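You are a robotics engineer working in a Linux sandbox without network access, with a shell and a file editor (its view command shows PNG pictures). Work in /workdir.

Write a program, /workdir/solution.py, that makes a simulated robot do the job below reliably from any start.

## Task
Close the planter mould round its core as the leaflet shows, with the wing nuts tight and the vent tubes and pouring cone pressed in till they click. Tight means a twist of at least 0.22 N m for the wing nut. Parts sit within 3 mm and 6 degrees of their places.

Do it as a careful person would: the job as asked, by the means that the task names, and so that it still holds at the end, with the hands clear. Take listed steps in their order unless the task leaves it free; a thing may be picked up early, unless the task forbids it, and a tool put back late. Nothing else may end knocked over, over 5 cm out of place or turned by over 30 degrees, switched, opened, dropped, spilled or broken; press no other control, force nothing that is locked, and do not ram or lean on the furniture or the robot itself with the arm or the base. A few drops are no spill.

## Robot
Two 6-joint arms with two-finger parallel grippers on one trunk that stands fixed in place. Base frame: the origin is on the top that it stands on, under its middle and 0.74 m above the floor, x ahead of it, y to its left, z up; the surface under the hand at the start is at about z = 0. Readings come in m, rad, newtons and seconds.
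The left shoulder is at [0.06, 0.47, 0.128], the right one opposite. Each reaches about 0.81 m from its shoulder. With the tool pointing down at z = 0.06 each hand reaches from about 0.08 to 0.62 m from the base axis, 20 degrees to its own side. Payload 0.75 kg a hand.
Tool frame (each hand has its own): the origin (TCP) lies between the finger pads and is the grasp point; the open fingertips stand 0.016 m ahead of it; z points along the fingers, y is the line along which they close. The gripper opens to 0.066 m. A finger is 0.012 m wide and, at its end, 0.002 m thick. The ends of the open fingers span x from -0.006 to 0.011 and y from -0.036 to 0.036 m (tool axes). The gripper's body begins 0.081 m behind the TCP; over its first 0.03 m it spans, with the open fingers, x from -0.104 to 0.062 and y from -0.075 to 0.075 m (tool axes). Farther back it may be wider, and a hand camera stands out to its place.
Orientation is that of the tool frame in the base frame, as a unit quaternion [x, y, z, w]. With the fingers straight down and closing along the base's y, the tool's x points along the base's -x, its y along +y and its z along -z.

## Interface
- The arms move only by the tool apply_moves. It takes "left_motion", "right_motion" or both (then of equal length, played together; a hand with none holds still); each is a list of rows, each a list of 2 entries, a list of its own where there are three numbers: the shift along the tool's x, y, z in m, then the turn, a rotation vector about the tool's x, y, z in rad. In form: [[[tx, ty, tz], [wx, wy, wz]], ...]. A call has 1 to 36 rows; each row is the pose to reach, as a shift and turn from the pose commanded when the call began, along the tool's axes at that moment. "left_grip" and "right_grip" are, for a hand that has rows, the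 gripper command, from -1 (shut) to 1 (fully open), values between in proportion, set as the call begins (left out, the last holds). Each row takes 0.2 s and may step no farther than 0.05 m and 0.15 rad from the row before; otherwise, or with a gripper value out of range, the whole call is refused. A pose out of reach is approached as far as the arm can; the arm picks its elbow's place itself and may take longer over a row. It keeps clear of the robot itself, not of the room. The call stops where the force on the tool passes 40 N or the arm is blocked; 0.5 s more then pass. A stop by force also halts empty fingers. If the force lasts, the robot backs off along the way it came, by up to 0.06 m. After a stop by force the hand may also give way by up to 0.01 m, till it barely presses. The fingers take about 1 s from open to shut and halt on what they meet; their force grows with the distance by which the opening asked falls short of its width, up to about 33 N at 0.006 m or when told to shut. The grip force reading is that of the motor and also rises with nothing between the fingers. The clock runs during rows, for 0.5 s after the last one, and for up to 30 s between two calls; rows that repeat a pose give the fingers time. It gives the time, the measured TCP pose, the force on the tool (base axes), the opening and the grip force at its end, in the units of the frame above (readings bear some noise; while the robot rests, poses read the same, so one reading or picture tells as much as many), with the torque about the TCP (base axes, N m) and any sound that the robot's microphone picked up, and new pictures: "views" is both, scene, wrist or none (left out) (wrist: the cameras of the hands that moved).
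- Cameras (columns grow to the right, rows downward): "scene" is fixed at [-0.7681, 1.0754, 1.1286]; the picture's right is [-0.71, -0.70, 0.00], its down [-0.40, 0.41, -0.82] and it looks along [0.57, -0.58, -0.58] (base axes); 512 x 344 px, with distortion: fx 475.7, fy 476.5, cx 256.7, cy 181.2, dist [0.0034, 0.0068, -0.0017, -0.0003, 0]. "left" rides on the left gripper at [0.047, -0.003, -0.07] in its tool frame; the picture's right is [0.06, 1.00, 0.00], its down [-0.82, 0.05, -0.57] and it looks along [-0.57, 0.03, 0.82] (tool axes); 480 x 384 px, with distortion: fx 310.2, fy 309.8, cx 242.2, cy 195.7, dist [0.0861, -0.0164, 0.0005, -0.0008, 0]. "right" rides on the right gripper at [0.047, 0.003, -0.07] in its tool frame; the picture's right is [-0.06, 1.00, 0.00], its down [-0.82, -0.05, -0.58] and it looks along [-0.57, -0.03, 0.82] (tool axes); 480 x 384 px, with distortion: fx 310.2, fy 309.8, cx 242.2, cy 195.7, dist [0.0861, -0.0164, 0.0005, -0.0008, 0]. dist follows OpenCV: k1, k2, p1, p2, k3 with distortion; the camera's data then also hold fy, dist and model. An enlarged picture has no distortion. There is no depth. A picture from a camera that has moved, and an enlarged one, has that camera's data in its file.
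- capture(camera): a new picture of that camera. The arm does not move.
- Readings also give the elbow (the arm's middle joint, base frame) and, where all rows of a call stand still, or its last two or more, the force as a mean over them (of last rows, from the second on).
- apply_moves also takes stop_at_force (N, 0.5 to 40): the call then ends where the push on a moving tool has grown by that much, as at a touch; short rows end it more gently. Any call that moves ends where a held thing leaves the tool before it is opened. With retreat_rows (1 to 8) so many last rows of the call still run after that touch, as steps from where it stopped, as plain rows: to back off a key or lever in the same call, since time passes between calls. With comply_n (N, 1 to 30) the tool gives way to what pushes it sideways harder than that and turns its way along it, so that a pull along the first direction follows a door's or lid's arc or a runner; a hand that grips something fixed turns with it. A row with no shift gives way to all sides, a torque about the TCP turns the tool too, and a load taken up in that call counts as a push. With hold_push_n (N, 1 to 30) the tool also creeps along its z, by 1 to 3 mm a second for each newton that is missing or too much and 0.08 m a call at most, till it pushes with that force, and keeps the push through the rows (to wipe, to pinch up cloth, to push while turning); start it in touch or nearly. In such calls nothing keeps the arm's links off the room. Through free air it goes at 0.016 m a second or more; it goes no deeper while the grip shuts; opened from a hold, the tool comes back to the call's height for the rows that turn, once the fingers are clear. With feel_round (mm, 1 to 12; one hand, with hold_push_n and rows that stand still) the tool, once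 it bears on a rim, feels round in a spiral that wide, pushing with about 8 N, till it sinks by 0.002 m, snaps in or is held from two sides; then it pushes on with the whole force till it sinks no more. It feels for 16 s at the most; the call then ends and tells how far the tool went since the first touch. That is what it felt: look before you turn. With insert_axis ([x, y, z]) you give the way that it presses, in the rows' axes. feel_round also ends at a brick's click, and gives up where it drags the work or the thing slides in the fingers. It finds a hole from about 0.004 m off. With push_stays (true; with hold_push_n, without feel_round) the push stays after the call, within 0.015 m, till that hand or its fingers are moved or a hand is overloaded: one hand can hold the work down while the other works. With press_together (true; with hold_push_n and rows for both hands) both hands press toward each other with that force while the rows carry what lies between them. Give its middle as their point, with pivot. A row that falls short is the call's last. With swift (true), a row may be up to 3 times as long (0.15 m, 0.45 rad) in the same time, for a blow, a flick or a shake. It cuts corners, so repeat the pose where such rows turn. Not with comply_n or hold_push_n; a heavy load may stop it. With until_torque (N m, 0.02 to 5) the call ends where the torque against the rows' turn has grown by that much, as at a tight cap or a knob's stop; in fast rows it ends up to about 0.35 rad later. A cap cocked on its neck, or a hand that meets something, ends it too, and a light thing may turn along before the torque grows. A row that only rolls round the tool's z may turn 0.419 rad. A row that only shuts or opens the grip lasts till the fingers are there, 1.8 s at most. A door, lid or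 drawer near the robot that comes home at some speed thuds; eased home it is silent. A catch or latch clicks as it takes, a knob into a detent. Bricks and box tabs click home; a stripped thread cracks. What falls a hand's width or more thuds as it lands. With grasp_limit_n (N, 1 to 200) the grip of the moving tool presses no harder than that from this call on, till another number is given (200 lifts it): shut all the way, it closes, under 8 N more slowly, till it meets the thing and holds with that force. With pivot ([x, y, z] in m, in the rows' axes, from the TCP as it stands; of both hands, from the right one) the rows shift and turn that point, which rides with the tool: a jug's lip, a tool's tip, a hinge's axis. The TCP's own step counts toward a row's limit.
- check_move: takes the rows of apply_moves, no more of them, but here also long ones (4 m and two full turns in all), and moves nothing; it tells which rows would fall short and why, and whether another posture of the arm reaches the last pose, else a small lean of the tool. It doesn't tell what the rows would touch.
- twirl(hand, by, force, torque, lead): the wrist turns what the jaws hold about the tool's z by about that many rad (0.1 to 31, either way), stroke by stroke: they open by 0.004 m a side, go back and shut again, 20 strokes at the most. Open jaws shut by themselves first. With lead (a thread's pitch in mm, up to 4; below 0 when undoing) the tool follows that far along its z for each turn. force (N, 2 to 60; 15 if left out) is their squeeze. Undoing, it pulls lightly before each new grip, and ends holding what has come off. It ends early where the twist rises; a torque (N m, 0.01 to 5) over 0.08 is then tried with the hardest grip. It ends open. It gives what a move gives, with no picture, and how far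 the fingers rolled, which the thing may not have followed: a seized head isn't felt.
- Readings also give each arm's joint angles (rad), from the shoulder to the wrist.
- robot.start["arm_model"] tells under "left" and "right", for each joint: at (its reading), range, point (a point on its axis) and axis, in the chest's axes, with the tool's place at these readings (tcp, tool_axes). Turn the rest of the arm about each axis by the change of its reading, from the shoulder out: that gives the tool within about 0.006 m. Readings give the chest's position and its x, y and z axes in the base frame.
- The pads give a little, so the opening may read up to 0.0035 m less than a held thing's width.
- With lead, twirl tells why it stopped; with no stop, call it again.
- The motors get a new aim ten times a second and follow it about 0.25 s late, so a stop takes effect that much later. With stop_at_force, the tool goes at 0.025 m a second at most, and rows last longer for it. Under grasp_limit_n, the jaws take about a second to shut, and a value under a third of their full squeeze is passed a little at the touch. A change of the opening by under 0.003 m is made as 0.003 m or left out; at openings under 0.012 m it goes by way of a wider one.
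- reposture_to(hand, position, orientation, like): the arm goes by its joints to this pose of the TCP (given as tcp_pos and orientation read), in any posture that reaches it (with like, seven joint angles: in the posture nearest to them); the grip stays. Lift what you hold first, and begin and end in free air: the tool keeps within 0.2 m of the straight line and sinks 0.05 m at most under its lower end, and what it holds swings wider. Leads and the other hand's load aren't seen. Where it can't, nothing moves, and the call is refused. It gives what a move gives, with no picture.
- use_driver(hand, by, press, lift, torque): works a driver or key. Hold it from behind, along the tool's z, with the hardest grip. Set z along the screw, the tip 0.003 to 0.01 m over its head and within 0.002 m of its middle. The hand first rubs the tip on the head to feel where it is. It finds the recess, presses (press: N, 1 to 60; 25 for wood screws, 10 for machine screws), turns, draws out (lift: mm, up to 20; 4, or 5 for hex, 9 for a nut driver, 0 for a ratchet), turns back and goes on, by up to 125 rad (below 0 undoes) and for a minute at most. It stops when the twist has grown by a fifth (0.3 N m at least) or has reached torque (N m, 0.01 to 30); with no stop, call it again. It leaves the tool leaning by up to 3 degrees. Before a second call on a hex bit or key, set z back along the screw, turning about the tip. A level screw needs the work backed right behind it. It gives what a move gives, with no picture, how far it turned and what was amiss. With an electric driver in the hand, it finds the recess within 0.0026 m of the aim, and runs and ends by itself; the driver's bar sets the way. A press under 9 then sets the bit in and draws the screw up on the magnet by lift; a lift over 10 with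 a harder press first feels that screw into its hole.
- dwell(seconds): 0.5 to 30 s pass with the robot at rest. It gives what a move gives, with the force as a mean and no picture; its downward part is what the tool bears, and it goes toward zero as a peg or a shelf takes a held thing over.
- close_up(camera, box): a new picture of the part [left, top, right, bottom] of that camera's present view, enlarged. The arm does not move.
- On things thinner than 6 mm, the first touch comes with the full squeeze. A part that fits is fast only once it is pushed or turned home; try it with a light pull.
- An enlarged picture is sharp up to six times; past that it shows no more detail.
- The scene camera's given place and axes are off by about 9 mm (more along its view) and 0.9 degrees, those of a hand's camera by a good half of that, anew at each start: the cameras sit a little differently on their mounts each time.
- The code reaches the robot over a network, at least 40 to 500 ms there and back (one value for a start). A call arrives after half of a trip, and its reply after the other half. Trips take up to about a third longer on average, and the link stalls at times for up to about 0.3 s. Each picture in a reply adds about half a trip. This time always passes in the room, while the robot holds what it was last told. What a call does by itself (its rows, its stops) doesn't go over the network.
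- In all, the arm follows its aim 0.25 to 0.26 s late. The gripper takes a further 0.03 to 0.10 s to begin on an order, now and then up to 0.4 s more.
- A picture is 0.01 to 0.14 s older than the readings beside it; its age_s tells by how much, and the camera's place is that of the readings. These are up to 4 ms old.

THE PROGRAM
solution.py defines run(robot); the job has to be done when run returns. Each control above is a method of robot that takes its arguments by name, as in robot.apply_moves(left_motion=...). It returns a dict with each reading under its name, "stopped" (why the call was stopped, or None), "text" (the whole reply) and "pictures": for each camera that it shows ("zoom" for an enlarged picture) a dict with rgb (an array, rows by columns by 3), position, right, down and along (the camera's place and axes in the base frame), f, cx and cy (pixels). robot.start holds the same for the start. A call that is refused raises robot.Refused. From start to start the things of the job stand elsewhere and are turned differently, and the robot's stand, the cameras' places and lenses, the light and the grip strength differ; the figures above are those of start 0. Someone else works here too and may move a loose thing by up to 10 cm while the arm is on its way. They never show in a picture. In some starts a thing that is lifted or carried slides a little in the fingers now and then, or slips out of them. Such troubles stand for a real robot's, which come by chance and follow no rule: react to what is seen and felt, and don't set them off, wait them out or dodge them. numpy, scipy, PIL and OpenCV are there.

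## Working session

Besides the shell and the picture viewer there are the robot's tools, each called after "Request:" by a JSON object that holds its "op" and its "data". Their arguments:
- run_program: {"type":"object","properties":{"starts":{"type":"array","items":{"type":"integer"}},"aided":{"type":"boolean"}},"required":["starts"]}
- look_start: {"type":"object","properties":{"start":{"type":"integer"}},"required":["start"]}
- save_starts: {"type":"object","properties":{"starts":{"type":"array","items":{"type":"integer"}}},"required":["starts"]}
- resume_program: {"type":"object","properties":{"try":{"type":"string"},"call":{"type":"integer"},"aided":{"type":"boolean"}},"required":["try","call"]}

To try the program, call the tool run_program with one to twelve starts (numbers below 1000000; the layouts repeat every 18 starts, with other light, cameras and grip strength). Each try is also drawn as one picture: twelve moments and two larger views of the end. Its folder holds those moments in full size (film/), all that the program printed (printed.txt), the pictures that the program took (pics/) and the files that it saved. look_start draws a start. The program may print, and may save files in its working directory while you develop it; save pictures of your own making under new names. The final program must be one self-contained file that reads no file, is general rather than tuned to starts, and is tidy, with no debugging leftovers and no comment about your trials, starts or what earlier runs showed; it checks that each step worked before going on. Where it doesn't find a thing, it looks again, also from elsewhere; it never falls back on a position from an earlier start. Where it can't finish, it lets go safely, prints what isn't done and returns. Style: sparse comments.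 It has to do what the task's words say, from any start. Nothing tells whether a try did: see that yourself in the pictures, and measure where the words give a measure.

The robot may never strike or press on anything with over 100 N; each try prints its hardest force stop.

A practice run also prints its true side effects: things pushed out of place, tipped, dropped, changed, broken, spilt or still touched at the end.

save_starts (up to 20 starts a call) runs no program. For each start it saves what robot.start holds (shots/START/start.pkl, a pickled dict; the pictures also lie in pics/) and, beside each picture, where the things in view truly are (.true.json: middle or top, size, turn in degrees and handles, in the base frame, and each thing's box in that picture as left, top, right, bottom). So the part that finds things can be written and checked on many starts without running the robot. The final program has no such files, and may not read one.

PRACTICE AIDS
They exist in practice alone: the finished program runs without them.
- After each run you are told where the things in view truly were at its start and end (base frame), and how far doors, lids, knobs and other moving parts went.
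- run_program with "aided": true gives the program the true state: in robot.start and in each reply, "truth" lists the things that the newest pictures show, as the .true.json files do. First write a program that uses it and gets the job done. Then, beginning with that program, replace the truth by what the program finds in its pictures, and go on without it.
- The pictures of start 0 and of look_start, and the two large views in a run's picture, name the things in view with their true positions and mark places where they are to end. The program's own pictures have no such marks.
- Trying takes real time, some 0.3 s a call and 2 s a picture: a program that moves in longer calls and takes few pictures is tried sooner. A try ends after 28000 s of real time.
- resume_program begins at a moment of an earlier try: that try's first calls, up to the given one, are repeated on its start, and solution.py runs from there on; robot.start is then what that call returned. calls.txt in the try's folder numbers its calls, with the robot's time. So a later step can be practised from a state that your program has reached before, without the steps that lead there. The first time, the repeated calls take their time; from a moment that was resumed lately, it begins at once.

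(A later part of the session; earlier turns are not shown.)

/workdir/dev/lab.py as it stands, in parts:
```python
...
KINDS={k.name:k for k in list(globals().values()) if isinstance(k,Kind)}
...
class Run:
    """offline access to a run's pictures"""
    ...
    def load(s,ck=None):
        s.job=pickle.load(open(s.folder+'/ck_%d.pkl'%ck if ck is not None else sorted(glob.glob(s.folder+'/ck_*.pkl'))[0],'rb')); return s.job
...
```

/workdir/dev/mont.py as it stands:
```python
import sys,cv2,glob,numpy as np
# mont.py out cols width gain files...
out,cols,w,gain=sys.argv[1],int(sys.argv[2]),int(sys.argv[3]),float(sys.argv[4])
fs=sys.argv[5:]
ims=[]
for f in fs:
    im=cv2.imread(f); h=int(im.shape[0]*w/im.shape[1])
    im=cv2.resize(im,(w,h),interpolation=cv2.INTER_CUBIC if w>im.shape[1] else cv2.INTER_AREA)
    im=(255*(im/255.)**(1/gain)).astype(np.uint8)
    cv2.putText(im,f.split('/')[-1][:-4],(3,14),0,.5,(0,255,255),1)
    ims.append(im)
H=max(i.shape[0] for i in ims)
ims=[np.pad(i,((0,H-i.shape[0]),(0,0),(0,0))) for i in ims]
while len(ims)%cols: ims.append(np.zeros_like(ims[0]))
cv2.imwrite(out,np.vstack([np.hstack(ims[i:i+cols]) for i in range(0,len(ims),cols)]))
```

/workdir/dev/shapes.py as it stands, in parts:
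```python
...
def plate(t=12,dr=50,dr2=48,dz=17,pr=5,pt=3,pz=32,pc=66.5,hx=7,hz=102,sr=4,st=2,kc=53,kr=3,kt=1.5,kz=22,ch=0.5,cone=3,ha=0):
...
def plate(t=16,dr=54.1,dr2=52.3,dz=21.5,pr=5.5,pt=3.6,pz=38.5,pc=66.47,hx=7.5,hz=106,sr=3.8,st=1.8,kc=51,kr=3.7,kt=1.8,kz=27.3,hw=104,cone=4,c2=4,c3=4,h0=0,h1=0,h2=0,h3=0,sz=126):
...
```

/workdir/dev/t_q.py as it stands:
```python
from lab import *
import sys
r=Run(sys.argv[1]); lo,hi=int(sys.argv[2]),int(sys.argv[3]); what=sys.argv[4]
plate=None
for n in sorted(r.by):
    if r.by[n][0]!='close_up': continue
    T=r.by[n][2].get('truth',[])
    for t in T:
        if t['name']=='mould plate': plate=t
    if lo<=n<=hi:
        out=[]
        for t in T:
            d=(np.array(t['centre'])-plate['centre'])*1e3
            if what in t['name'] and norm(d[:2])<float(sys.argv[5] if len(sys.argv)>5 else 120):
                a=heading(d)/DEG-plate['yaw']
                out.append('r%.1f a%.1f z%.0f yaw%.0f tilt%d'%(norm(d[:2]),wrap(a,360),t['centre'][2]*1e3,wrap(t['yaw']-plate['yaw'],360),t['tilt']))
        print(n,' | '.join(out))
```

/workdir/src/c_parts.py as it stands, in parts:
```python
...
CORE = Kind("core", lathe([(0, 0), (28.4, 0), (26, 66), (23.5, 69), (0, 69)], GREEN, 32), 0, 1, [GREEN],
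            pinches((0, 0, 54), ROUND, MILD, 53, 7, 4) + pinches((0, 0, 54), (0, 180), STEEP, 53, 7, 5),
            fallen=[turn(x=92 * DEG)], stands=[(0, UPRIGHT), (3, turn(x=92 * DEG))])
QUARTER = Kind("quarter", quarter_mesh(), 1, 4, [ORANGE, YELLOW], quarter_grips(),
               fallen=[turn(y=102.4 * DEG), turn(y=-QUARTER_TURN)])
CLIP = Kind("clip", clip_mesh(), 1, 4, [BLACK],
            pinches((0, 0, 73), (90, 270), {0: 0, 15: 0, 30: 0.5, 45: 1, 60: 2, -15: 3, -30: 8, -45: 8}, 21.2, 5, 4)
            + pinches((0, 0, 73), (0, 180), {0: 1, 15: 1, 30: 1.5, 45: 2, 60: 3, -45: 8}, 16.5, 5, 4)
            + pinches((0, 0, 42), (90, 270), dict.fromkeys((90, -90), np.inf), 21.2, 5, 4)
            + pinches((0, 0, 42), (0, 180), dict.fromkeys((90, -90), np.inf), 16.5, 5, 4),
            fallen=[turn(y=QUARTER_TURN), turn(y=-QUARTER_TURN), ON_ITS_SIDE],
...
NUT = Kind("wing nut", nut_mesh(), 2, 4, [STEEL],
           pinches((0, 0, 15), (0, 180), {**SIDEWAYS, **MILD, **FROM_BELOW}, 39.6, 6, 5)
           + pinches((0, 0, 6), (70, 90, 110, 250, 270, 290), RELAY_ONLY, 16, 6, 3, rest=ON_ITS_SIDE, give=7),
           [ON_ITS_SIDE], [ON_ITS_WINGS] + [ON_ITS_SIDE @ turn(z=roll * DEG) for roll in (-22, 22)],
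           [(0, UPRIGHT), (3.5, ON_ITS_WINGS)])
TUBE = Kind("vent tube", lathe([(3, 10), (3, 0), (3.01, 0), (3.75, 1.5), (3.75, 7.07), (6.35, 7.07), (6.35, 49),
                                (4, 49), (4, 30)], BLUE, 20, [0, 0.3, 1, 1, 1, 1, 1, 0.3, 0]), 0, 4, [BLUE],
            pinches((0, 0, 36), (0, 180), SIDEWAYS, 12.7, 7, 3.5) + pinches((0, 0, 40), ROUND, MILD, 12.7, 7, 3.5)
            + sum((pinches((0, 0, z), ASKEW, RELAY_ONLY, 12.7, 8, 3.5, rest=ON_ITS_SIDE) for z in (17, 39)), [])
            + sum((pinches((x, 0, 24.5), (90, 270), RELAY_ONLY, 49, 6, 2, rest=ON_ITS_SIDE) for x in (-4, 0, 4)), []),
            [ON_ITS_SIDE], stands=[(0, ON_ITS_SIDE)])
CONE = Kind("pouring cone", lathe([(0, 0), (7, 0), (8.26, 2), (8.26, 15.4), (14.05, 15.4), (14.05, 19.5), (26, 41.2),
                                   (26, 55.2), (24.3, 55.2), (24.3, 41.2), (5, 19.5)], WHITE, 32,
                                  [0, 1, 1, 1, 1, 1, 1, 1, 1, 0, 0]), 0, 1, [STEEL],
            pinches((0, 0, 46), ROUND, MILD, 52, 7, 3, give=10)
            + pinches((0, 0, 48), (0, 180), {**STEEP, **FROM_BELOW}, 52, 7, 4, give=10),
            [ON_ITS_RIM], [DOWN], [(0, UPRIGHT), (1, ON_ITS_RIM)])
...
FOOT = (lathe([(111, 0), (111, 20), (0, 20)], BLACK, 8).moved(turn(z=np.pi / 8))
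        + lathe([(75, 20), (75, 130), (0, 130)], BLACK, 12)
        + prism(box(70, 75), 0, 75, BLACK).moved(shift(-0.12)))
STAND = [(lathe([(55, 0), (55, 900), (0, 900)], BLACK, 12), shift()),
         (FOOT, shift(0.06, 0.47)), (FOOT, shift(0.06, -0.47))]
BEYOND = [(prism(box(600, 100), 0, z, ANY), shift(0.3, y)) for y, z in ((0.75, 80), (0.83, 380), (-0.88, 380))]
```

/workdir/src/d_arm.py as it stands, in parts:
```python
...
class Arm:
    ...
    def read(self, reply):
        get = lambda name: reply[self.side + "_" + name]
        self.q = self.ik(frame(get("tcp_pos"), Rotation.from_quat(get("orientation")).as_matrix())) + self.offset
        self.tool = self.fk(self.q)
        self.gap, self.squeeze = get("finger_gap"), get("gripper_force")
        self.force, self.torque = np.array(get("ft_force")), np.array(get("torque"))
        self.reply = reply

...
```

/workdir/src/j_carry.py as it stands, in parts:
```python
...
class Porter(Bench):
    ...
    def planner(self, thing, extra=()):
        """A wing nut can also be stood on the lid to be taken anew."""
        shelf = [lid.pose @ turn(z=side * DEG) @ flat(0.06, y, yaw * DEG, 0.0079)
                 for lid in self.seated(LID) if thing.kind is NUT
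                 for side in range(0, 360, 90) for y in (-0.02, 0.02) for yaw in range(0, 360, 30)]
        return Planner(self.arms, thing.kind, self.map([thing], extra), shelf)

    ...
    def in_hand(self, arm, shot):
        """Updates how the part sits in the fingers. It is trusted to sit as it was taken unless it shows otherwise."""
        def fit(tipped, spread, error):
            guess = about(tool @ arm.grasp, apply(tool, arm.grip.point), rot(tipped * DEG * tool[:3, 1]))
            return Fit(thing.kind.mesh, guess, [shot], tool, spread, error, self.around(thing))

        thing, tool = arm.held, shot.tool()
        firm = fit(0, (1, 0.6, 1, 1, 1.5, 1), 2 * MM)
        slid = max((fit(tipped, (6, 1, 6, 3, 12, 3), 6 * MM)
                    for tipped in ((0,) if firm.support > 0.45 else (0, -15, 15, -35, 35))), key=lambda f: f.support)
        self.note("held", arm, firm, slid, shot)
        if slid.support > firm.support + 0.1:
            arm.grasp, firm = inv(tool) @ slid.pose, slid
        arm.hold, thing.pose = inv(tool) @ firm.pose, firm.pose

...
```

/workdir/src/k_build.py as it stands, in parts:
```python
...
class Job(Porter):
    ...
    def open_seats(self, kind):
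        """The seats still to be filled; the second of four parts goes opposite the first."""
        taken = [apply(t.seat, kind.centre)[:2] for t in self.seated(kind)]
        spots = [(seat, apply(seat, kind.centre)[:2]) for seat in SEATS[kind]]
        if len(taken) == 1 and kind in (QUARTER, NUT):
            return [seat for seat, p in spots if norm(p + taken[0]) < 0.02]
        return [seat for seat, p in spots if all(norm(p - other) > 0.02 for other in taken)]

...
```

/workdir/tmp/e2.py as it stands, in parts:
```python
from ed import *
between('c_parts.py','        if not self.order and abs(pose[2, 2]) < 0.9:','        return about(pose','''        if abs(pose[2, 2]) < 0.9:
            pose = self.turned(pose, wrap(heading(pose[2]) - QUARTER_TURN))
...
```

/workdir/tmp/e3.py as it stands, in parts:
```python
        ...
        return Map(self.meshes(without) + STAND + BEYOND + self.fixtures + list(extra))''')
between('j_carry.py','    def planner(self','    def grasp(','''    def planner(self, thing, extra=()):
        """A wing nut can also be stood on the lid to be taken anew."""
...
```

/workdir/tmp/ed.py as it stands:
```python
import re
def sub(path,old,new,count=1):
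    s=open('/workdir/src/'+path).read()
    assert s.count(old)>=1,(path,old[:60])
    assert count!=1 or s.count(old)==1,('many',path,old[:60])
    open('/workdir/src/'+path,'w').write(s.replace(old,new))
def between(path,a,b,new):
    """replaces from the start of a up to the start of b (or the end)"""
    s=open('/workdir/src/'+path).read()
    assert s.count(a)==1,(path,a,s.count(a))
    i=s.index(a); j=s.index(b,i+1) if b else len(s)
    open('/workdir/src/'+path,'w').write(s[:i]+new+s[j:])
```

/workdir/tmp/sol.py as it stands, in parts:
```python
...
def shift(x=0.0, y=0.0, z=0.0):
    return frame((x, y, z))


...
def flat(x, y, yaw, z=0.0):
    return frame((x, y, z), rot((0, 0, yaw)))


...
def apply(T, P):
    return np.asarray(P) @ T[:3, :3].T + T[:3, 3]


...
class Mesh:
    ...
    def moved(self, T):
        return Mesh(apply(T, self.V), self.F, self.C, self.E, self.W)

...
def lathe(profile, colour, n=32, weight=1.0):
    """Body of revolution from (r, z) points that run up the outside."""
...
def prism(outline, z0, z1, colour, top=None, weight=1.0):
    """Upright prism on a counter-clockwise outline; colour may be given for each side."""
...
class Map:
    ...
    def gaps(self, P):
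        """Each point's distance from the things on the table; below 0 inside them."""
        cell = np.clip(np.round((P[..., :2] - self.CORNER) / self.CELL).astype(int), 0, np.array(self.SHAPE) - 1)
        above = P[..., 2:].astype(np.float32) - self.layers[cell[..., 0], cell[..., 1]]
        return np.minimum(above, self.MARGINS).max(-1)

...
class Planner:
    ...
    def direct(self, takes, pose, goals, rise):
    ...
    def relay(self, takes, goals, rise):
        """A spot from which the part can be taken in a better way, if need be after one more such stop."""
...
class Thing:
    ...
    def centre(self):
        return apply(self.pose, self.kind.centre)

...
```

```bash
cd /workdir && cat > tmp/e1.py <<'E'
from ed import *
sub('c_parts.py','''STAND = [(lathe([(55, 0), (55, 900), (0, 900)], BLACK, 12), shift()),
         (FOOT, shift(0.06, 0.47)), (FOOT, shift(0.06, -0.47))]''','''MAST = sum((prism(box(27, 27), 0, 150 + 50 * k, BLACK).moved(shift(-0.015 * k)) for k in range(12)),
           lathe([(56, 0), (56, 47), (44, 47), (44, 100), (0, 100)], BLACK, 12))
STAND = [(MAST, shift()), (FOOT, shift(0.06, 0.47)), (FOOT, shift(0.06, -0.47))]''')
sub('j_carry.py','if slid.support > firm.support + 0.1:','if slid.support > max(0.3, firm.support + 0.1):')
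E
cd tmp && python e1.py && cd ../dev && cat > t_fall.py <<'E'
from lab import *
import sys
rng=np.random.default_rng(1)
kinds=[KINDS[k] for k in sys.argv[1].split(',')]; N=int(sys.argv[2]); deep=len(sys.argv)>3
RISE={CORE:.04,QUARTER:.12,CLIP:.09,NUT:.03,TUBE:.03,CONE:.05}
CK={CORE:0,QUARTER:2,CLIP:5,NUT:10,TUBE:14,CONE:18}
for kind in kinds:
  for ri,rest in enumerate(kind.rests[:2 if kind in (NUT,TUBE,CONE) else 1]+kind.fallen):
    res=[]; t0=time.time()
    for run in ('042_start1','043_start23','043_start26','043_start33','043_start34'):
        job=pickle.load(open('/workdir/runs/%s/ck_%d.pkl'%(run,CK[kind]),'rb'))
        own=[t for t in job.things if t.kind is kind and t.seat is None]
        for k in range(N):
            th=own[k%len(own)]; old=th.pose; m=job.map([th])
            for _ in range(200):
                c=th.centre()[:2]+rng.normal(size=2)*.035
                pose=flat(*c,rng.uniform(0,6.28))@rest
                if m.gaps(apply(pose,kind.points)).min()>0: break
            else: continue
            pl=job.planner(th); ok=0
            for flip in kind.flips:
                takes=pl.takes(pose@flip)
                if takes:
                    ok=max(ok,1)
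                    if deep:
                        goals=job.plate.pose@np.array(job.open_seats(kind))@shift(z=.025 if kind is CLIP else 0)
                        if pl.direct(takes,pose@flip,goals,RISE[kind]) or pl.relay(takes,goals,RISE[kind]): ok=2; break
            res.append(ok)
    res=np.array(res); print(kind.name,ri,'up',rest[2,:3].round(2),'n',len(res),'takes %.2f'%(res>0).mean(),'plan %.2f'%(res>1).mean(),'%.0fs'%(time.time()-t0),flush=True)
E
(timeout 550 python t_fall.py core,quarter,clip 8 deep > /tmp/f1.txt 2>&1 &  timeout 550 python t_fall.py "wing nut,vent tube,pouring cone" 8 deep > /tmp/f2.txt 2>&1; wait); cat /tmp/f1.txt /tmp/f2.txt
```

```text
core 0 up [0. 0. 1.] n 40 takes 1.00 plan 1.00 7s
core 1 up [ 0.    1.   -0.03] n 40 takes 0.35 plan 0.35 14s
quarter 0 up [0. 0. 1.] n 40 takes 1.00 plan 1.00 5s
quarter 1 up [-0.98  0.   -0.21] n 40 takes 0.47 plan 0.30 7s
quarter 2 up [1. 0. 0.] n 40 takes 0.33 plan 0.28 7s
clip 0 up [0. 0. 1.] n 40 takes 1.00 plan 1.00 5s
clip 1 up [-1.  0.  0.] n 40 takes 0.78 plan 0.78 35s
clip 2 up [1. 0. 0.] n 40 takes 0.80 plan 0.80 24s
clip 3 up [0. 1. 0.] n 40 takes 0.85 plan 0.85 32s
wing nut 0 up [0. 0. 1.] n 40 takes 0.90 plan 0.90 4s
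wing nut 1 up [0. 1. 0.] n 40 takes 1.00 plan 1.00 23s
wing nut 2 up [ 0.    0.86 -0.52] n 40 takes 1.00 plan 1.00 27s
wing nut 3 up [-0.37  0.93  0.  ] n 40 takes 0.97 plan 0.95 91s
wing nut 4 up [0.37 0.93 0.  ] n 40 takes 1.00 plan 1.00 49s
vent tube 0 up [0. 0. 1.] n 40 takes 1.00 plan 1.00 7s
vent tube 1 up [0. 1. 0.] n 40 takes 1.00 plan 1.00 17s
pouring cone 0 up [0. 0. 1.] n 40 takes 1.00 plan 1.00 7s
pouring cone 1 up [0.   0.91 0.41] n 40 takes 0.97 plan 0.97 8s
pouring cone 2 up [-0.  0. -1.] n 40 takes 0.00 plan 0.00 3s
```

```bash
cd /workdir/dev && cat > a_tmp.py <<'E'
from lab import *
import re
for run in ('043_start26','043_start33','043_start34','043_start27'):
    r=Run(run); L=open(r.folder+'/o.txt').read().split('\n')
    calls=[int(os.path.basename(f)[2:6]) for f in sorted(glob.glob(r.folder+'/d_*_l.jpg'))]; k=-1
    for i,l in enumerate(L):
        if l.startswith('  locate'): k+=1
        if 'did not get round' in l:
            print(run,[x[:130] for x in L[i-2:i]]); n=calls[k]
            for m in range(n-1,n+3):
                nm,a,o=r.by[m]
                if nm=='apply_moves':
                    side='left' if 'left_motion' in a else 'right'
                    print('   ',m,len(a[side+'_motion']),np.round(a[side+'_motion'][-1][0],4),o[side+'_tcp_pos'],o[side+'_ft_force'],o[side+'_joint angles'],o['stopped'],[t for t in o['text'].split('\n') if 'joints allow' in t or 'own' in t or 'reach' in t])
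E
timeout 500 python a_tmp.py
```

```text
043_start26 ['  take core right [ 0.47 -0.025 0.034] 1.0 [ 0.17 0.2 -0.97] 1', "  locate ['0.50/120', '0.50/120', '0.51/120'] [ 1.2 -0.9 0.9 -0.4 -0.3 10.2]"]
    67 17 [0.0028 0.5388 0.1373] [0.4594, -0.0286, 0.1217] [-12.0, -12.5, -2.9] [0.834, 0.7, 0.0, 0.89, 0.005, 1.265, -0.138] None ["right joints allow a turn about the tool's z of: [3.142, -2.793]"]
    69 6 [ 0.009  -0.0075  0.0591] [0.4717, -0.0254, 0.0626] [-9.9, -10.3, 0.3] [0.82, 0.794, 0.0, 0.911, 0.01, 1.168, -0.155] None ["right joints allow a turn about the tool's z of: [3.142, -2.793]"]
    70 5 [-0.0083 -0.0005 -0.0747] [0.4646, -0.0338, 0.1184] [1.7, 1.5, -4.8] [0.82, 0.712, 0.0, 0.876, 0.009, 1.281, -0.155] None ["right joints allow a turn about the tool's z of: [3.142, -2.793]"]
043_start33 ['  take quarter right [ 0.435 -0.035 0.045] 1.0 [ 0.07 0.25 -0.97] 0.3', "  locate ['0.78/72', '0.81/72', '0.82/73'] [ 4. -1.2 0.1 0.1 0.2 -0.3]"]
    169 16 [0.0333 0.4926 0.1163] [0.423, -0.0657, 0.1439] [-9.4, -9.7, -3.0] [0.794, 0.508, 0.0, 1.147, 0.129, 1.255, 2.592] None ["right joints allow a turn about the tool's z of: [0.349, -5.585]"]
    171 6 [-0.0084  0.0032  0.0609] [0.4387, -0.0555, 0.1051] [-1.7, -3.5, 15.2] [0.787, 0.571, 0.0, 1.176, 0.134, 1.126, 2.599] None ["right joints allow a turn about the tool's z of: [0.349, -5.585]"]
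    172 6 [ 0.0086  0.0102 -0.0914] [0.4338, -0.0718, 0.1564] [0.1, 1.4, -5.0] [0.771, 0.49, 0.0, 1.14, 0.133, 1.248, 2.595] None ["right joints allow a turn about the tool's z of: [0.349, -5.585]"]
043_start34 ["  locate ['0.81/120', '0.82/120', '0.82/120'] [ 0.6 0.1 1. -0.3 -0.4 0.5]", "   [461 apply_moves]  right hand out of reach, approached as far as the arm can: row 6 (row 6: the arm would meet the robot's body"]
    459 16 [ 0.0342 -0.054   0.0106] [0.2118, -0.3921, 0.0624] [7.1, 2.2, -1.4] [0.113, -0.173, 0.0, 2.456, 0.319, 1.274, -2.723] None ["right joints allow a turn about the tool's z of: [5.76, -0.175]"]
    461 6 [-0.0018  0.0032  0.0562] [0.1934, -0.3833, 0.0243] [1.5, -0.9, 4.1] [0.161, -0.098, 0.0, 2.56, 0.368, 1.101, -2.759] None ["right hand out of reach, approached as far as the arm can: row 6 (row 6: the arm would meet the robot's body; short by 0.009 m and 0.0 rad)", "right joints allow a turn about the tool's z of: [0.0, -0.175]"]
    462 5 [ 0.0025 -0.0036 -0.0596] [0.2138, -0.3942, 0.0697] [-0.9, 1.5, -5.7] [0.106, -0.171, 0.0, 2.429, 0.311, 1.319, -2.731] None ["right joints allow a turn about the tool's z of: [5.76, -0.175]"]
043_start27 ['  take wing nut right [ 0.266 -0.309 0.009] -0.0 [ 0. -0.77 -0.64] 8', "  locate ['0.76/120', '0.74/120', '0.75/120'] [-3.4 0.4 -0.1 0.2 -0.9 -0.2]"]
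    532 16 [0.1939 0.278  0.1708] [0.2946, -0.2447, 0.074] [-0.3, 1.2, 2.0] [0.97, 0.346, 0.0, 1.766, -0.34, 1.567, -0.246] None ["right joints allow a turn about the tool's z of: [3.316, -2.793]"]
    534 7 [0.003  0.0061 0.0583] [0.2859, -0.2781, 0.0277] [0.5, 2.5, 3.0] [0.941, 0.361, 0.0, 1.939, -0.361, 1.398, -0.208] None ["right joints allow a turn about the tool's z of: [3.142, -2.793]"]
    535 6 [ 0.0023 -0.0103 -0.0818] [0.2958, -0.2411, 0.0853] [1.2, 0.6, -5.3] [0.969, 0.316, 0.0, 1.756, -0.332, 1.573, -0.223] None ["right joints allow a turn about the tool's z of: [3.142, -2.793]"]
043_start27 ['  take wing nut right [ 0.263 -0.309 0.009] 0.0 [ 0. -0.87 -0.5 ] 8', "  locate ['0.77/120', '0.77/119', '0.78/119'] [-0.5 -0.2 -0.3 -1.2 -0.7 0. ]"]
    536 3 [0.014  0.0065 0.0221] [0.2856, -0.2563, 0.0765] [4.9, 7.3, -2.0] [0.944, 0.215, 0.0, 1.899, -0.297, 1.428, -0.271] None ["right joints allow a turn about the tool's z of: [3.316, -2.793]"]
    538 7 [0.001  0.0058 0.0641] [0.282, -0.2837, 0.0254] [0.8, 1.6, 3.7] [0.908, 0.258, 0.0, 2.049, -0.325, 1.244, -0.251] None ["right joints allow a turn about the tool's z of: [3.316, -2.793]"]
    539 6 [-0.0014 -0.0078 -0.0754] [0.2872, -0.2568, 0.0833] [0.4, -1.2, -5.8] [0.937, 0.192, 0.0, 1.901, -0.295, 1.426, -0.272] None ["right joints allow a turn about the tool's z of: [3.316, -2.793]"]
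```

```bash
cd /workdir && sed -n '420,452p;470,490p;585,600p' runs/043_start34/o.txt | cut -c1-200
```

```text
== step 14 vent tube call 600 t=1280
  plans [3.1 4.9 6.2 inf] [61, 58, 80, 65]
  take vent tube right [ 0.495 -0.364 0.006] 0.0 [-0. -0.97 -0.26] 0
  locate ['0.87/71', '0.86/71', '0.87/71'] [-2.8 1.3 0.2 0.4 0.2 0.3]
  at [ 0.5 -1.6 0.1 0.9 0.3 -0.4]
  gap 0.0114 32.6
  held 0.51/106 [-0.7 -0.2 -1.3 0.2 -0.2 0. ] 0.43/107 [-0.6 -0.3 1.7 0.7 -5.2 -0.6]
  mould 0.60/145 [ 1. 1.5 1.7 0.1 -0.1 0.3]
  off [ 2.7 0.3 -9.6] [0.4 0.4 0.4]
  held 0.50/109 [-0.7 -0.2 -1.3 0.1 -0.1 -0.1] 0.34/118 [ 0.9 -0.2 -1.5 0.2 -8.7 -0.4]
  mould 0.60/153 [ 0.9 1. 1.8 0.1 -0.2 0.3]
  off [ 0. -0.4 -1.2] [-0. 0.3 0.1]
  height [1.1 0.7 2.1] [-0.8 0.2 4.5]
   [623 apply_moves]  the right tool went since the first touch: [0.0003, 0.0002, -0.0018]
  height [ 2. 1.5 -6.7] [-2.6 -5.9 9.3]
  held 0.47/106 [ 0.9 -0.2 -1. 0.2 -2.6 0. ] 0.43/110 [ 1.6 -0.3 0.7 0.6 -7.6 -0.2]
  mould 0.60/146 [ 0.6 0.7 1.5 0.1 -0.1 0.2]
  off [-4.7 -2.3 -3. ] [ 1.4 -0.7 0.9]
  held 0.40/110 [ 0.8 -0.3 -0.7 0.2 -1.2 0.1] 0.45/114 [ 1.8 -0.2 -3. 0.3 -2.7 -0.1]
  mould 0.64/146 [ 0.5 0.4 1.5 0.1 -0.1 0.2]
  off [ 0.5 -1.3 -1.9] [-1. -0.3 -0.3]
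  height [ 1.1 -0.1 2.1] [0.8 0.5 5.8]
   [638 apply_moves]  the right tool went since the first touch: [-0.0002, 0.001, -0.002]
  height [ 1.2 0.9 -7.2] [-1. 0.8 5. ]
  mould 0.63/83 [-0.6 -0.4 0. 0.1 0. -0.2]
  examine 0.03/101 [ 0. 0.2 2.4 -0.6 -0.6 0. ] 0.03/101 [ 0. 0.2 2.4 -0.6 -0.6 0. ] 0.05/90 [-0.6 -0.6 -0.7 4. 0.7 -0.3]
  mould 0.44/136 [-1.3 -0.5 0.5 -0.1 0.2 -0.1]
  examine 0.05/101 [ 0.1 -1. 0.2 1.2 -0.4 0.1] 0.05/101 [ 0.1 -1. 0.2 1.2 -0.4 0.1] 0.03/87 [ 1.3 -1. 3.3 -3.1 -7. 0.3]
  TROUBLE a vent tube went missing
    truth []
  found vent tube 0.78 (0.20,0.07)
  plans [1.7 4.3 4.7 inf] [93, 58, 80, 57]
  take vent tube right [ 0.471 -0.398 0.007] -0.0 [-0. -0.97 -0.26] 0
  off [ 0.7 0.5 -0.3] [-0.1 0.1 0.1]
  height [-1.1 0.2 2.1] [-2.7 -3.2 3.7]
   [680 apply_moves]  the right tool went since the first touch: [0.0, 0.0027, -0.0072]
  height [ -1.3 4.1 -13.4] [-0.7 -4. 9.5]
  held 0.30/110 [ 2.1 -0.4 -0.1 0.2 -1.4 -0.2] 0.33/116 [ 3.1 -0.2 -2.6 0.3 -2.4 -0.5]
  mould 0.58/159 [ 0. 0.1 1.7 0.1 -0.1 0.1]
  off [-0.6 -3.5 0.3] [-0.1 -0.2 -0.1]
  held 0.37/109 [ 2.1 -0.3 0. 0.2 -0.8 -0.1] 0.34/116 [ 3.2 -0.3 0.7 0.5 -7.8 -0.5]
  mould 0.58/163 [ 0.3 0.4 1.5 0.1 -0.1 0.1]
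  off [0.1 0.3 0.1] [-0.7 0.1 0.2]
  height [-1.8 -0.3 1.3] [-0.7 -2.6 6.5]
   [689 apply_moves]  the right tool went since the first touch: [0.0011, -0.0005, -0.0023]
  height [-0.7 -0.6 -8. ] [-4.3 -7.1 10.8]
  mould 0.55/86 [-0.8 -0.9 0.1 0.1 0. -0.4]
  examine 0.30/76 [ 8.5 5.2 -3. 7.8 -8.4 -0.5] 0.10/94 [ 0.9 -0.4 0.7 0.6 4.2 0.3] 0.30/76 [ 8.5 5.2 -3. 7.8 -8.4 -0.5]
  mould 0.43/133 [-1.4 -0.8 0.5 -0.1 0.2 -0.3]
  examine 0.11/85 [ -0.2 4.3 16.2 13.5 -23.7 8.4] 0.03/103 [-0.7 0.2 2.4 -0.3 -0.1 0.1] 0.11/85 [ -0.2 4.3 16.2 13.5 -23.7 8.4]
  TROUBLE a vent tube went missing
    truth []
  found vent tube 0.76 (0.21,0.05)
  plans [4.3 4.7 inf inf] [58, 80, 50, 6]
  examine 0.69/98 [ 0.2 0.5 3.1 0. -0.1 0.3] 0.69/98 [ 0.2 0.5 3.1 0. -0.1 0.3] 0.50/86 [ 2.2 5.1 -2.4 9.9 -3.9 -5.6]
   [846 apply_moves]  heard: snap
  pressed 16 [183.1 95.4 156.8] [-0.4 -0.5 19. ] 0.0114
  mould 0.63/146 [-0.2 0.1 0.8 0.1 0.2 0.1]
  examine 0.73/100 [ 0.7 0.1 1.1 -0.5 -0.1 -0.2] 0.73/100 [ 0.7 0.1 1.1 -0.5 -0.1 -0.2] 0.57/87 [ 3.1 4.2 -3.1 8.4 -4.9 1.4]
== step 17 vent tube call 849 t=1842
  plans [8.] [53]
  relay (np.float64(8.8), 'left', array([282.8, 223.8,   6.4,  29.6, 110.4, 110.4]))
  take vent tube left [0.207 0.05 0.122] 0.0 [-0. -0.97 -0.26] 0
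  mould 0.54/153 [-0.1 0.1 0.8 0. 0.1 0. ]
  examine 0.10/82 [-5.5 0. 4.8 2.7 2.6 -6. ] 0.03/98 [-0.9 0.8 1.2 0.7 -4.2 0.4] 0.10/82 [-5.5 0. 4.8 2.7 2.6 -6. ]
  TROUBLE a vent tube went missing
    truth []
  found vent tube 0.74 (0.23,-0.08)
  plans [0.9] [53]
  take vent tube right [ 0.234 -0.075 0.006] -0.0 [-0. -0.87 -0.5 ] 0
```

```bash
cd /workdir && ls runs/043_start34/d_06[0-9]*_m.jpg | tr '\n' ' '; ls runs/043_start27/d_04[4-6]*_m.jpg | tr '\n' ' '; cd dev; python t_q.py 043_start34 612 692 vent 70
```

```text
runs/043_start34/d_0600_m.jpg runs/043_start34/d_0614_m.jpg runs/043_start34/d_0621_m.jpg runs/043_start34/d_0626_m.jpg runs/043_start34/d_0631_m.jpg runs/043_start34/d_0644_m.jpg runs/043_start34/d_0646_m.jpg runs/043_start34/d_0662_m.jpg runs/043_start34/d_0669_m.jpg runs/043_start34/d_0674_m.jpg runs/043_start34/d_0678_m.jpg runs/043_start34/d_0683_m.jpg runs/043_start34/d_0687_m.jpg runs/043_start34/d_0695_m.jpg runs/043_start34/d_0697_m.jpg runs/043_start27/d_0451_m.jpg runs/043_start27/d_0458_m.jpg runs/043_start27/d_0468_m.jpg 614 r42.8 a-0.8 z154 yaw-4 tilt1
621 r42.3 a3.2 z147 yaw-3 tilt1
626 r40.0 a10.0 z149 yaw-5 tilt2
631 r43.3 a3.4 z148 yaw-4 tilt1
644 r25.5 a-38.2 z123 yaw161 tilt90
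646 r25.5 a-38.2 z123 yaw161 tilt90
648 r25.5 a-38.2 z123 yaw161 tilt90
650 r25.5 a-38.2 z123 yaw161 tilt90
653 r25.5 a-38.2 z123 yaw161 tilt90
655 r25.5 a-38.2 z123 yaw161 tilt90
662 r45.4 a2.4 z151 yaw20 tilt0 | r25.5 a-38.2 z123 yaw161 tilt90
669 r42.3 a3.2 z144 yaw21 tilt2 | r25.5 a-38.2 z123 yaw161 tilt90
674 r41.0 a8.6 z146 yaw24 tilt2 | r25.5 a-38.2 z123 yaw161 tilt90
678 r44.3 a3.5 z146 yaw25 tilt2 | r25.5 a-38.2 z123 yaw161 tilt90
683 r40.2 a4.3 z146 yaw25 tilt2 | r25.5 a-38.2 z123 yaw161 tilt90
687 r44.2 a4.8 z146 yaw25 tilt2 | r25.5 a-38.2 z123 yaw161 tilt90
```

```bash
cd /workdir && python dev/mont.py tmp/m.jpg 2 640 1.0 runs/043_start34/d_0621_m.jpg runs/043_start34/d_0631_m.jpg runs/043_start34/d_0687_m.jpg runs/043_start27/d_0458_m.jpg
```

```text
(no output)
```

View /workdir/tmp/m.jpg

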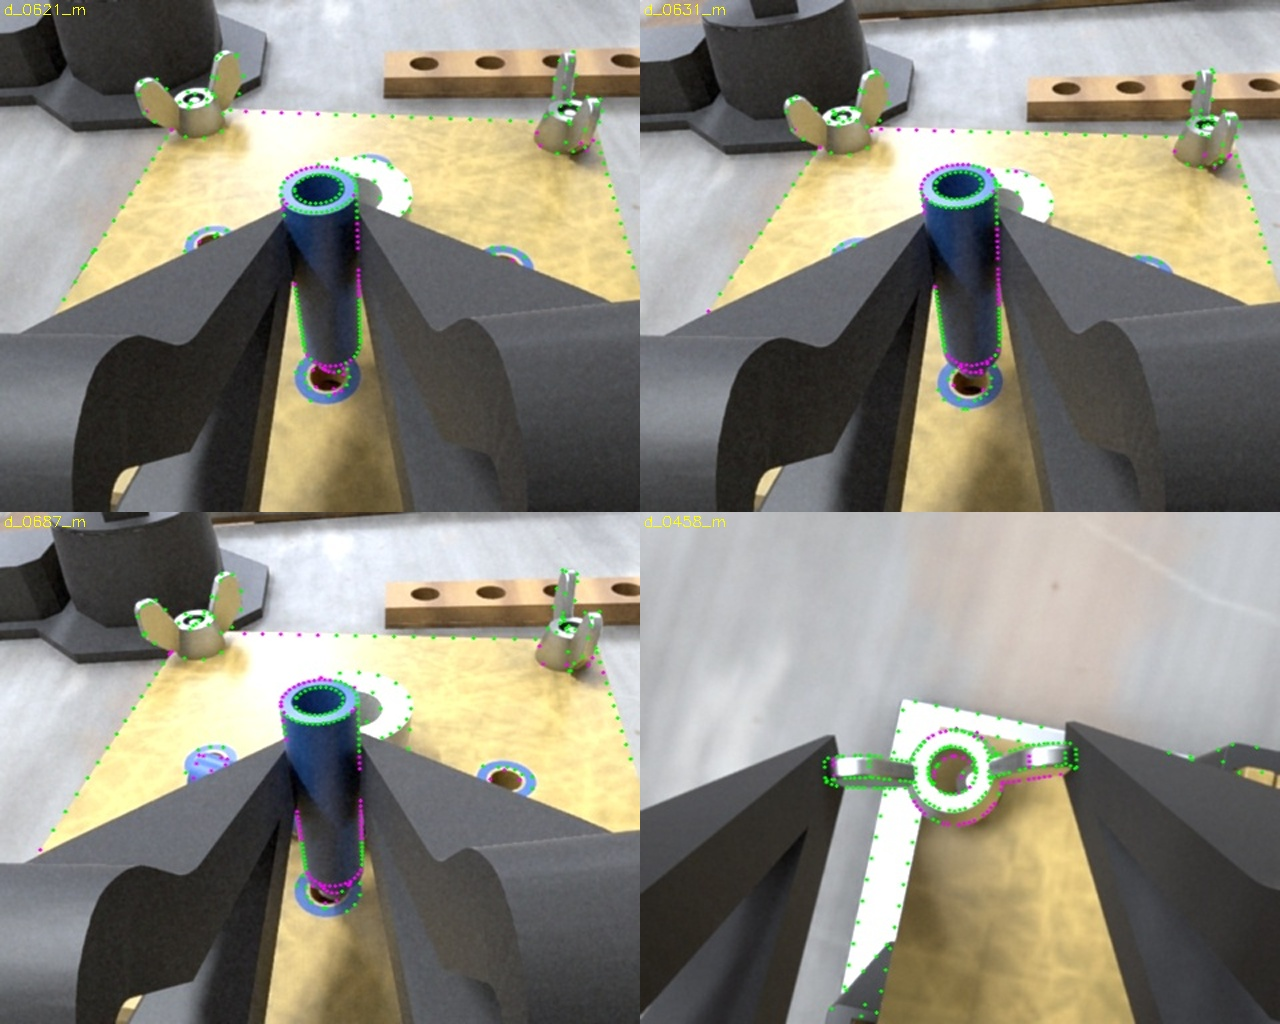

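```bash
cd /workdir/dev && cat > a_tmp.py <<'E'
from lab import *
import re
for run in ('043_start34','043_start23','043_start27'):
    r=Run(run)
    for n,(nm,a,o) in sorted(r.by.items()):
        if 'feel_round' in a and a['hold_push_n']==5:
            side='left' if 'left_motion' in a else 'right'; p=r.by[n-1][2]
            print(run[-2:],n,'dt %.1f'%(o['time_s']-p['time_s']),'gap',o[side+'_finger_gap'],'moved',np.round((np.array(o[side+'_tcp_pos'])-p[side+'_tcp_pos'])*1e3,1),re.findall(r'first touch: (.*)',o['text']),(o['stopped'] or '')[30:70],o.get('heard'),'Fz',o[side+'_ft_force'][2])
E
timeout 500 python a_tmp.py
```

```text
34 311 dt 17.5 gap 0.0387 moved [-2.6  0.  -4.3] ['[-0.0016, 0.0004, -0.0015]']  None Fz 8.2
34 410 dt 16.9 gap 0.0387 moved [ 0.3 -0.1 -1.2] ['[0.0001, -0.0002, -0.001]']  None Fz 7.3
34 481 dt 17.2 gap 0.0387 moved [-0.1  0.1 -0.6] ['[-0.0002, 0.0, -0.0008]']  None Fz 8.7
34 560 dt 17.2 gap 0.0387 moved [ 0.  -0.1 -0.7] ['[0.0, 0.0, -0.0007]']  None Fz 6.3
34 623 dt 17.3 gap 0.0114 moved [ 0.6  0.6 -2.4] ['[0.0003, 0.0002, -0.0018]']  None Fz 9.3
34 638 dt 17.3 gap 0.0114 moved [ 0.2  1.2 -2.5] ['[-0.0002, 0.001, -0.002]']  None Fz 5.0
34 671 dt 17.4 gap 0.0114 moved [ 0.3  1.3 -2.3] ['[0.0002, 0.0014, -0.0016]']  None Fz 10.4
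34 680 dt 17.7 gap 0.0114 moved [-0.2  3.9 -8.9] ['[0.0, 0.0027, -0.0072]']  None Fz 9.5
34 689 dt 17.0 gap 0.0114 moved [ 1.1 -0.3 -2.5] ['[0.0011, -0.0005, -0.0023]']  None Fz 10.8
34 721 dt 17.6 gap 0.0114 moved [ 1.1  2.4 -2.5] ['[0.0, 0.0013, -0.0017]']  None Fz 9.8
34 734 dt 17.3 gap 0.0114 moved [ 0.9 -1.6 -1.8] ['[0.0004, -0.0017, -0.0014]']  None Fz 6.5
34 742 dt 17.5 gap 0.0114 moved [-2.7  0.4 -3.8] ['[-0.0027, 0.0003, -0.0037]']  None Fz 6.8
34 799 dt 4.9 gap 0.0114 moved [ 0.6  3.  -6. ] ['[0.0009, 0.0031, -0.006]'] it sank and bears again, or is held from None Fz -0.6
34 836 dt 17.5 gap 0.0114 moved [ 0.1 -1.9 -2.1] ['[-0.0008, -0.0011, -0.0006]']  None Fz 6.4
34 875 dt 17.6 gap 0.0114 moved [ 1.1  2.8 -1.5] ['[0.0008, 0.0019, -0.0016]']  None Fz 12.1
23 310 dt 17.8 gap 0.0388 moved [-0.6  0.1 -1.3] ['[-0.0005, -0.0002, -0.0015]']  None Fz 14.6
23 384 dt 16.8 gap 0.0388 moved [ 0.  -0.1  0. ] ['[0.0, -0.0001, -0.0001]']  None Fz 13.0
23 391 dt 16.9 gap 0.0388 moved [-0.1 -0.1 -0.1] ['[-0.0001, -0.0001, -0.0002]']  None Fz 7.1
23 399 dt 16.2 gap 0.0388 moved [ 0.2 -1.1 -1.5] ['[0.0003, -0.001, -0.0022]'] it sank and bears again, or is held from None Fz -2.7
23 480 dt 17.3 gap 0.0388 moved [-0.3  0.9 -2.3] ['[0.0, 0.0002, -0.0013]']  None Fz 11.3
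23 553 dt 17.2 gap 0.0388 moved [ 0.4  0.3 -0.5] ['[0.0, 0.0, -0.0005]']  None Fz 9.6
23 614 dt 17.4 gap 0.0116 moved [-0.5 -0.8 -4.7] ['[0.0003, -0.0012, -0.0024]']  None Fz 10.2
23 661 dt 11.1 gap 0.0116 moved [ 1.8  0.1 -6.2] ['[0.0015, -0.0004, -0.0059]']  it sank and bears again, or is held fro None Fz -0.7
23 722 dt 17.6 gap 0.0116 moved [ 0.   0.5 -5.3] ['[-0.0002, 0.0007, -0.0004]']  None Fz 8.4
23 763 dt 11.3 gap 0.0116 moved [ 1.8  1.9 -2.3] ['[0.0008, 0.0012, -0.0019]'] it sank and bears again, or is held from snap Fz -0.2
27 394 dt 16.9 gap 0.0389 moved [-0.3 -0.7 -2. ] ['[0.0003, -0.0008, -0.0018]']  None Fz 7.8
27 465 dt 11.9 gap 0.0389 moved [ 3.2 -1.4 -5.7] ['[0.0045, -0.0014, -0.0051]']  it sank and bears again, or is held fro None Fz -3.1
27 483 dt 18.9 gap 0.0389 moved [-3.   2.2 -2.2] ['[-0.0004, 0.0017, -0.0024]']  None Fz 9.6
27 501 dt 16.2 gap 0.0389 moved [-2.5  3.8 -2.3] ['[-0.0006, 0.0022, -0.0023]']  it sank and bears again, or is held fro None Fz -3.8
27 519 dt 18.0 gap 0.0389 moved [-4.   2.1 -1.9] ['[-0.0024, 0.0002, 0.0001]']  None Fz -3.4
27 576 dt 16.9 gap 0.0389 moved [ 0.3  0.4 -1.2] ['[0.0002, -0.0001, -0.0011]']  None Fz 10.4
27 593 dt 16.9 gap 0.0389 moved [-0.8  1.3 -3.1] ['[-0.0008, 0.0014, -0.0031]']  None Fz 10.4
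27 664 dt 17.6 gap 0.0389 moved [ 0.1  0.1 -1.5] ['[0.0, -0.0002, -0.0005]']  None Fz 8.1
```

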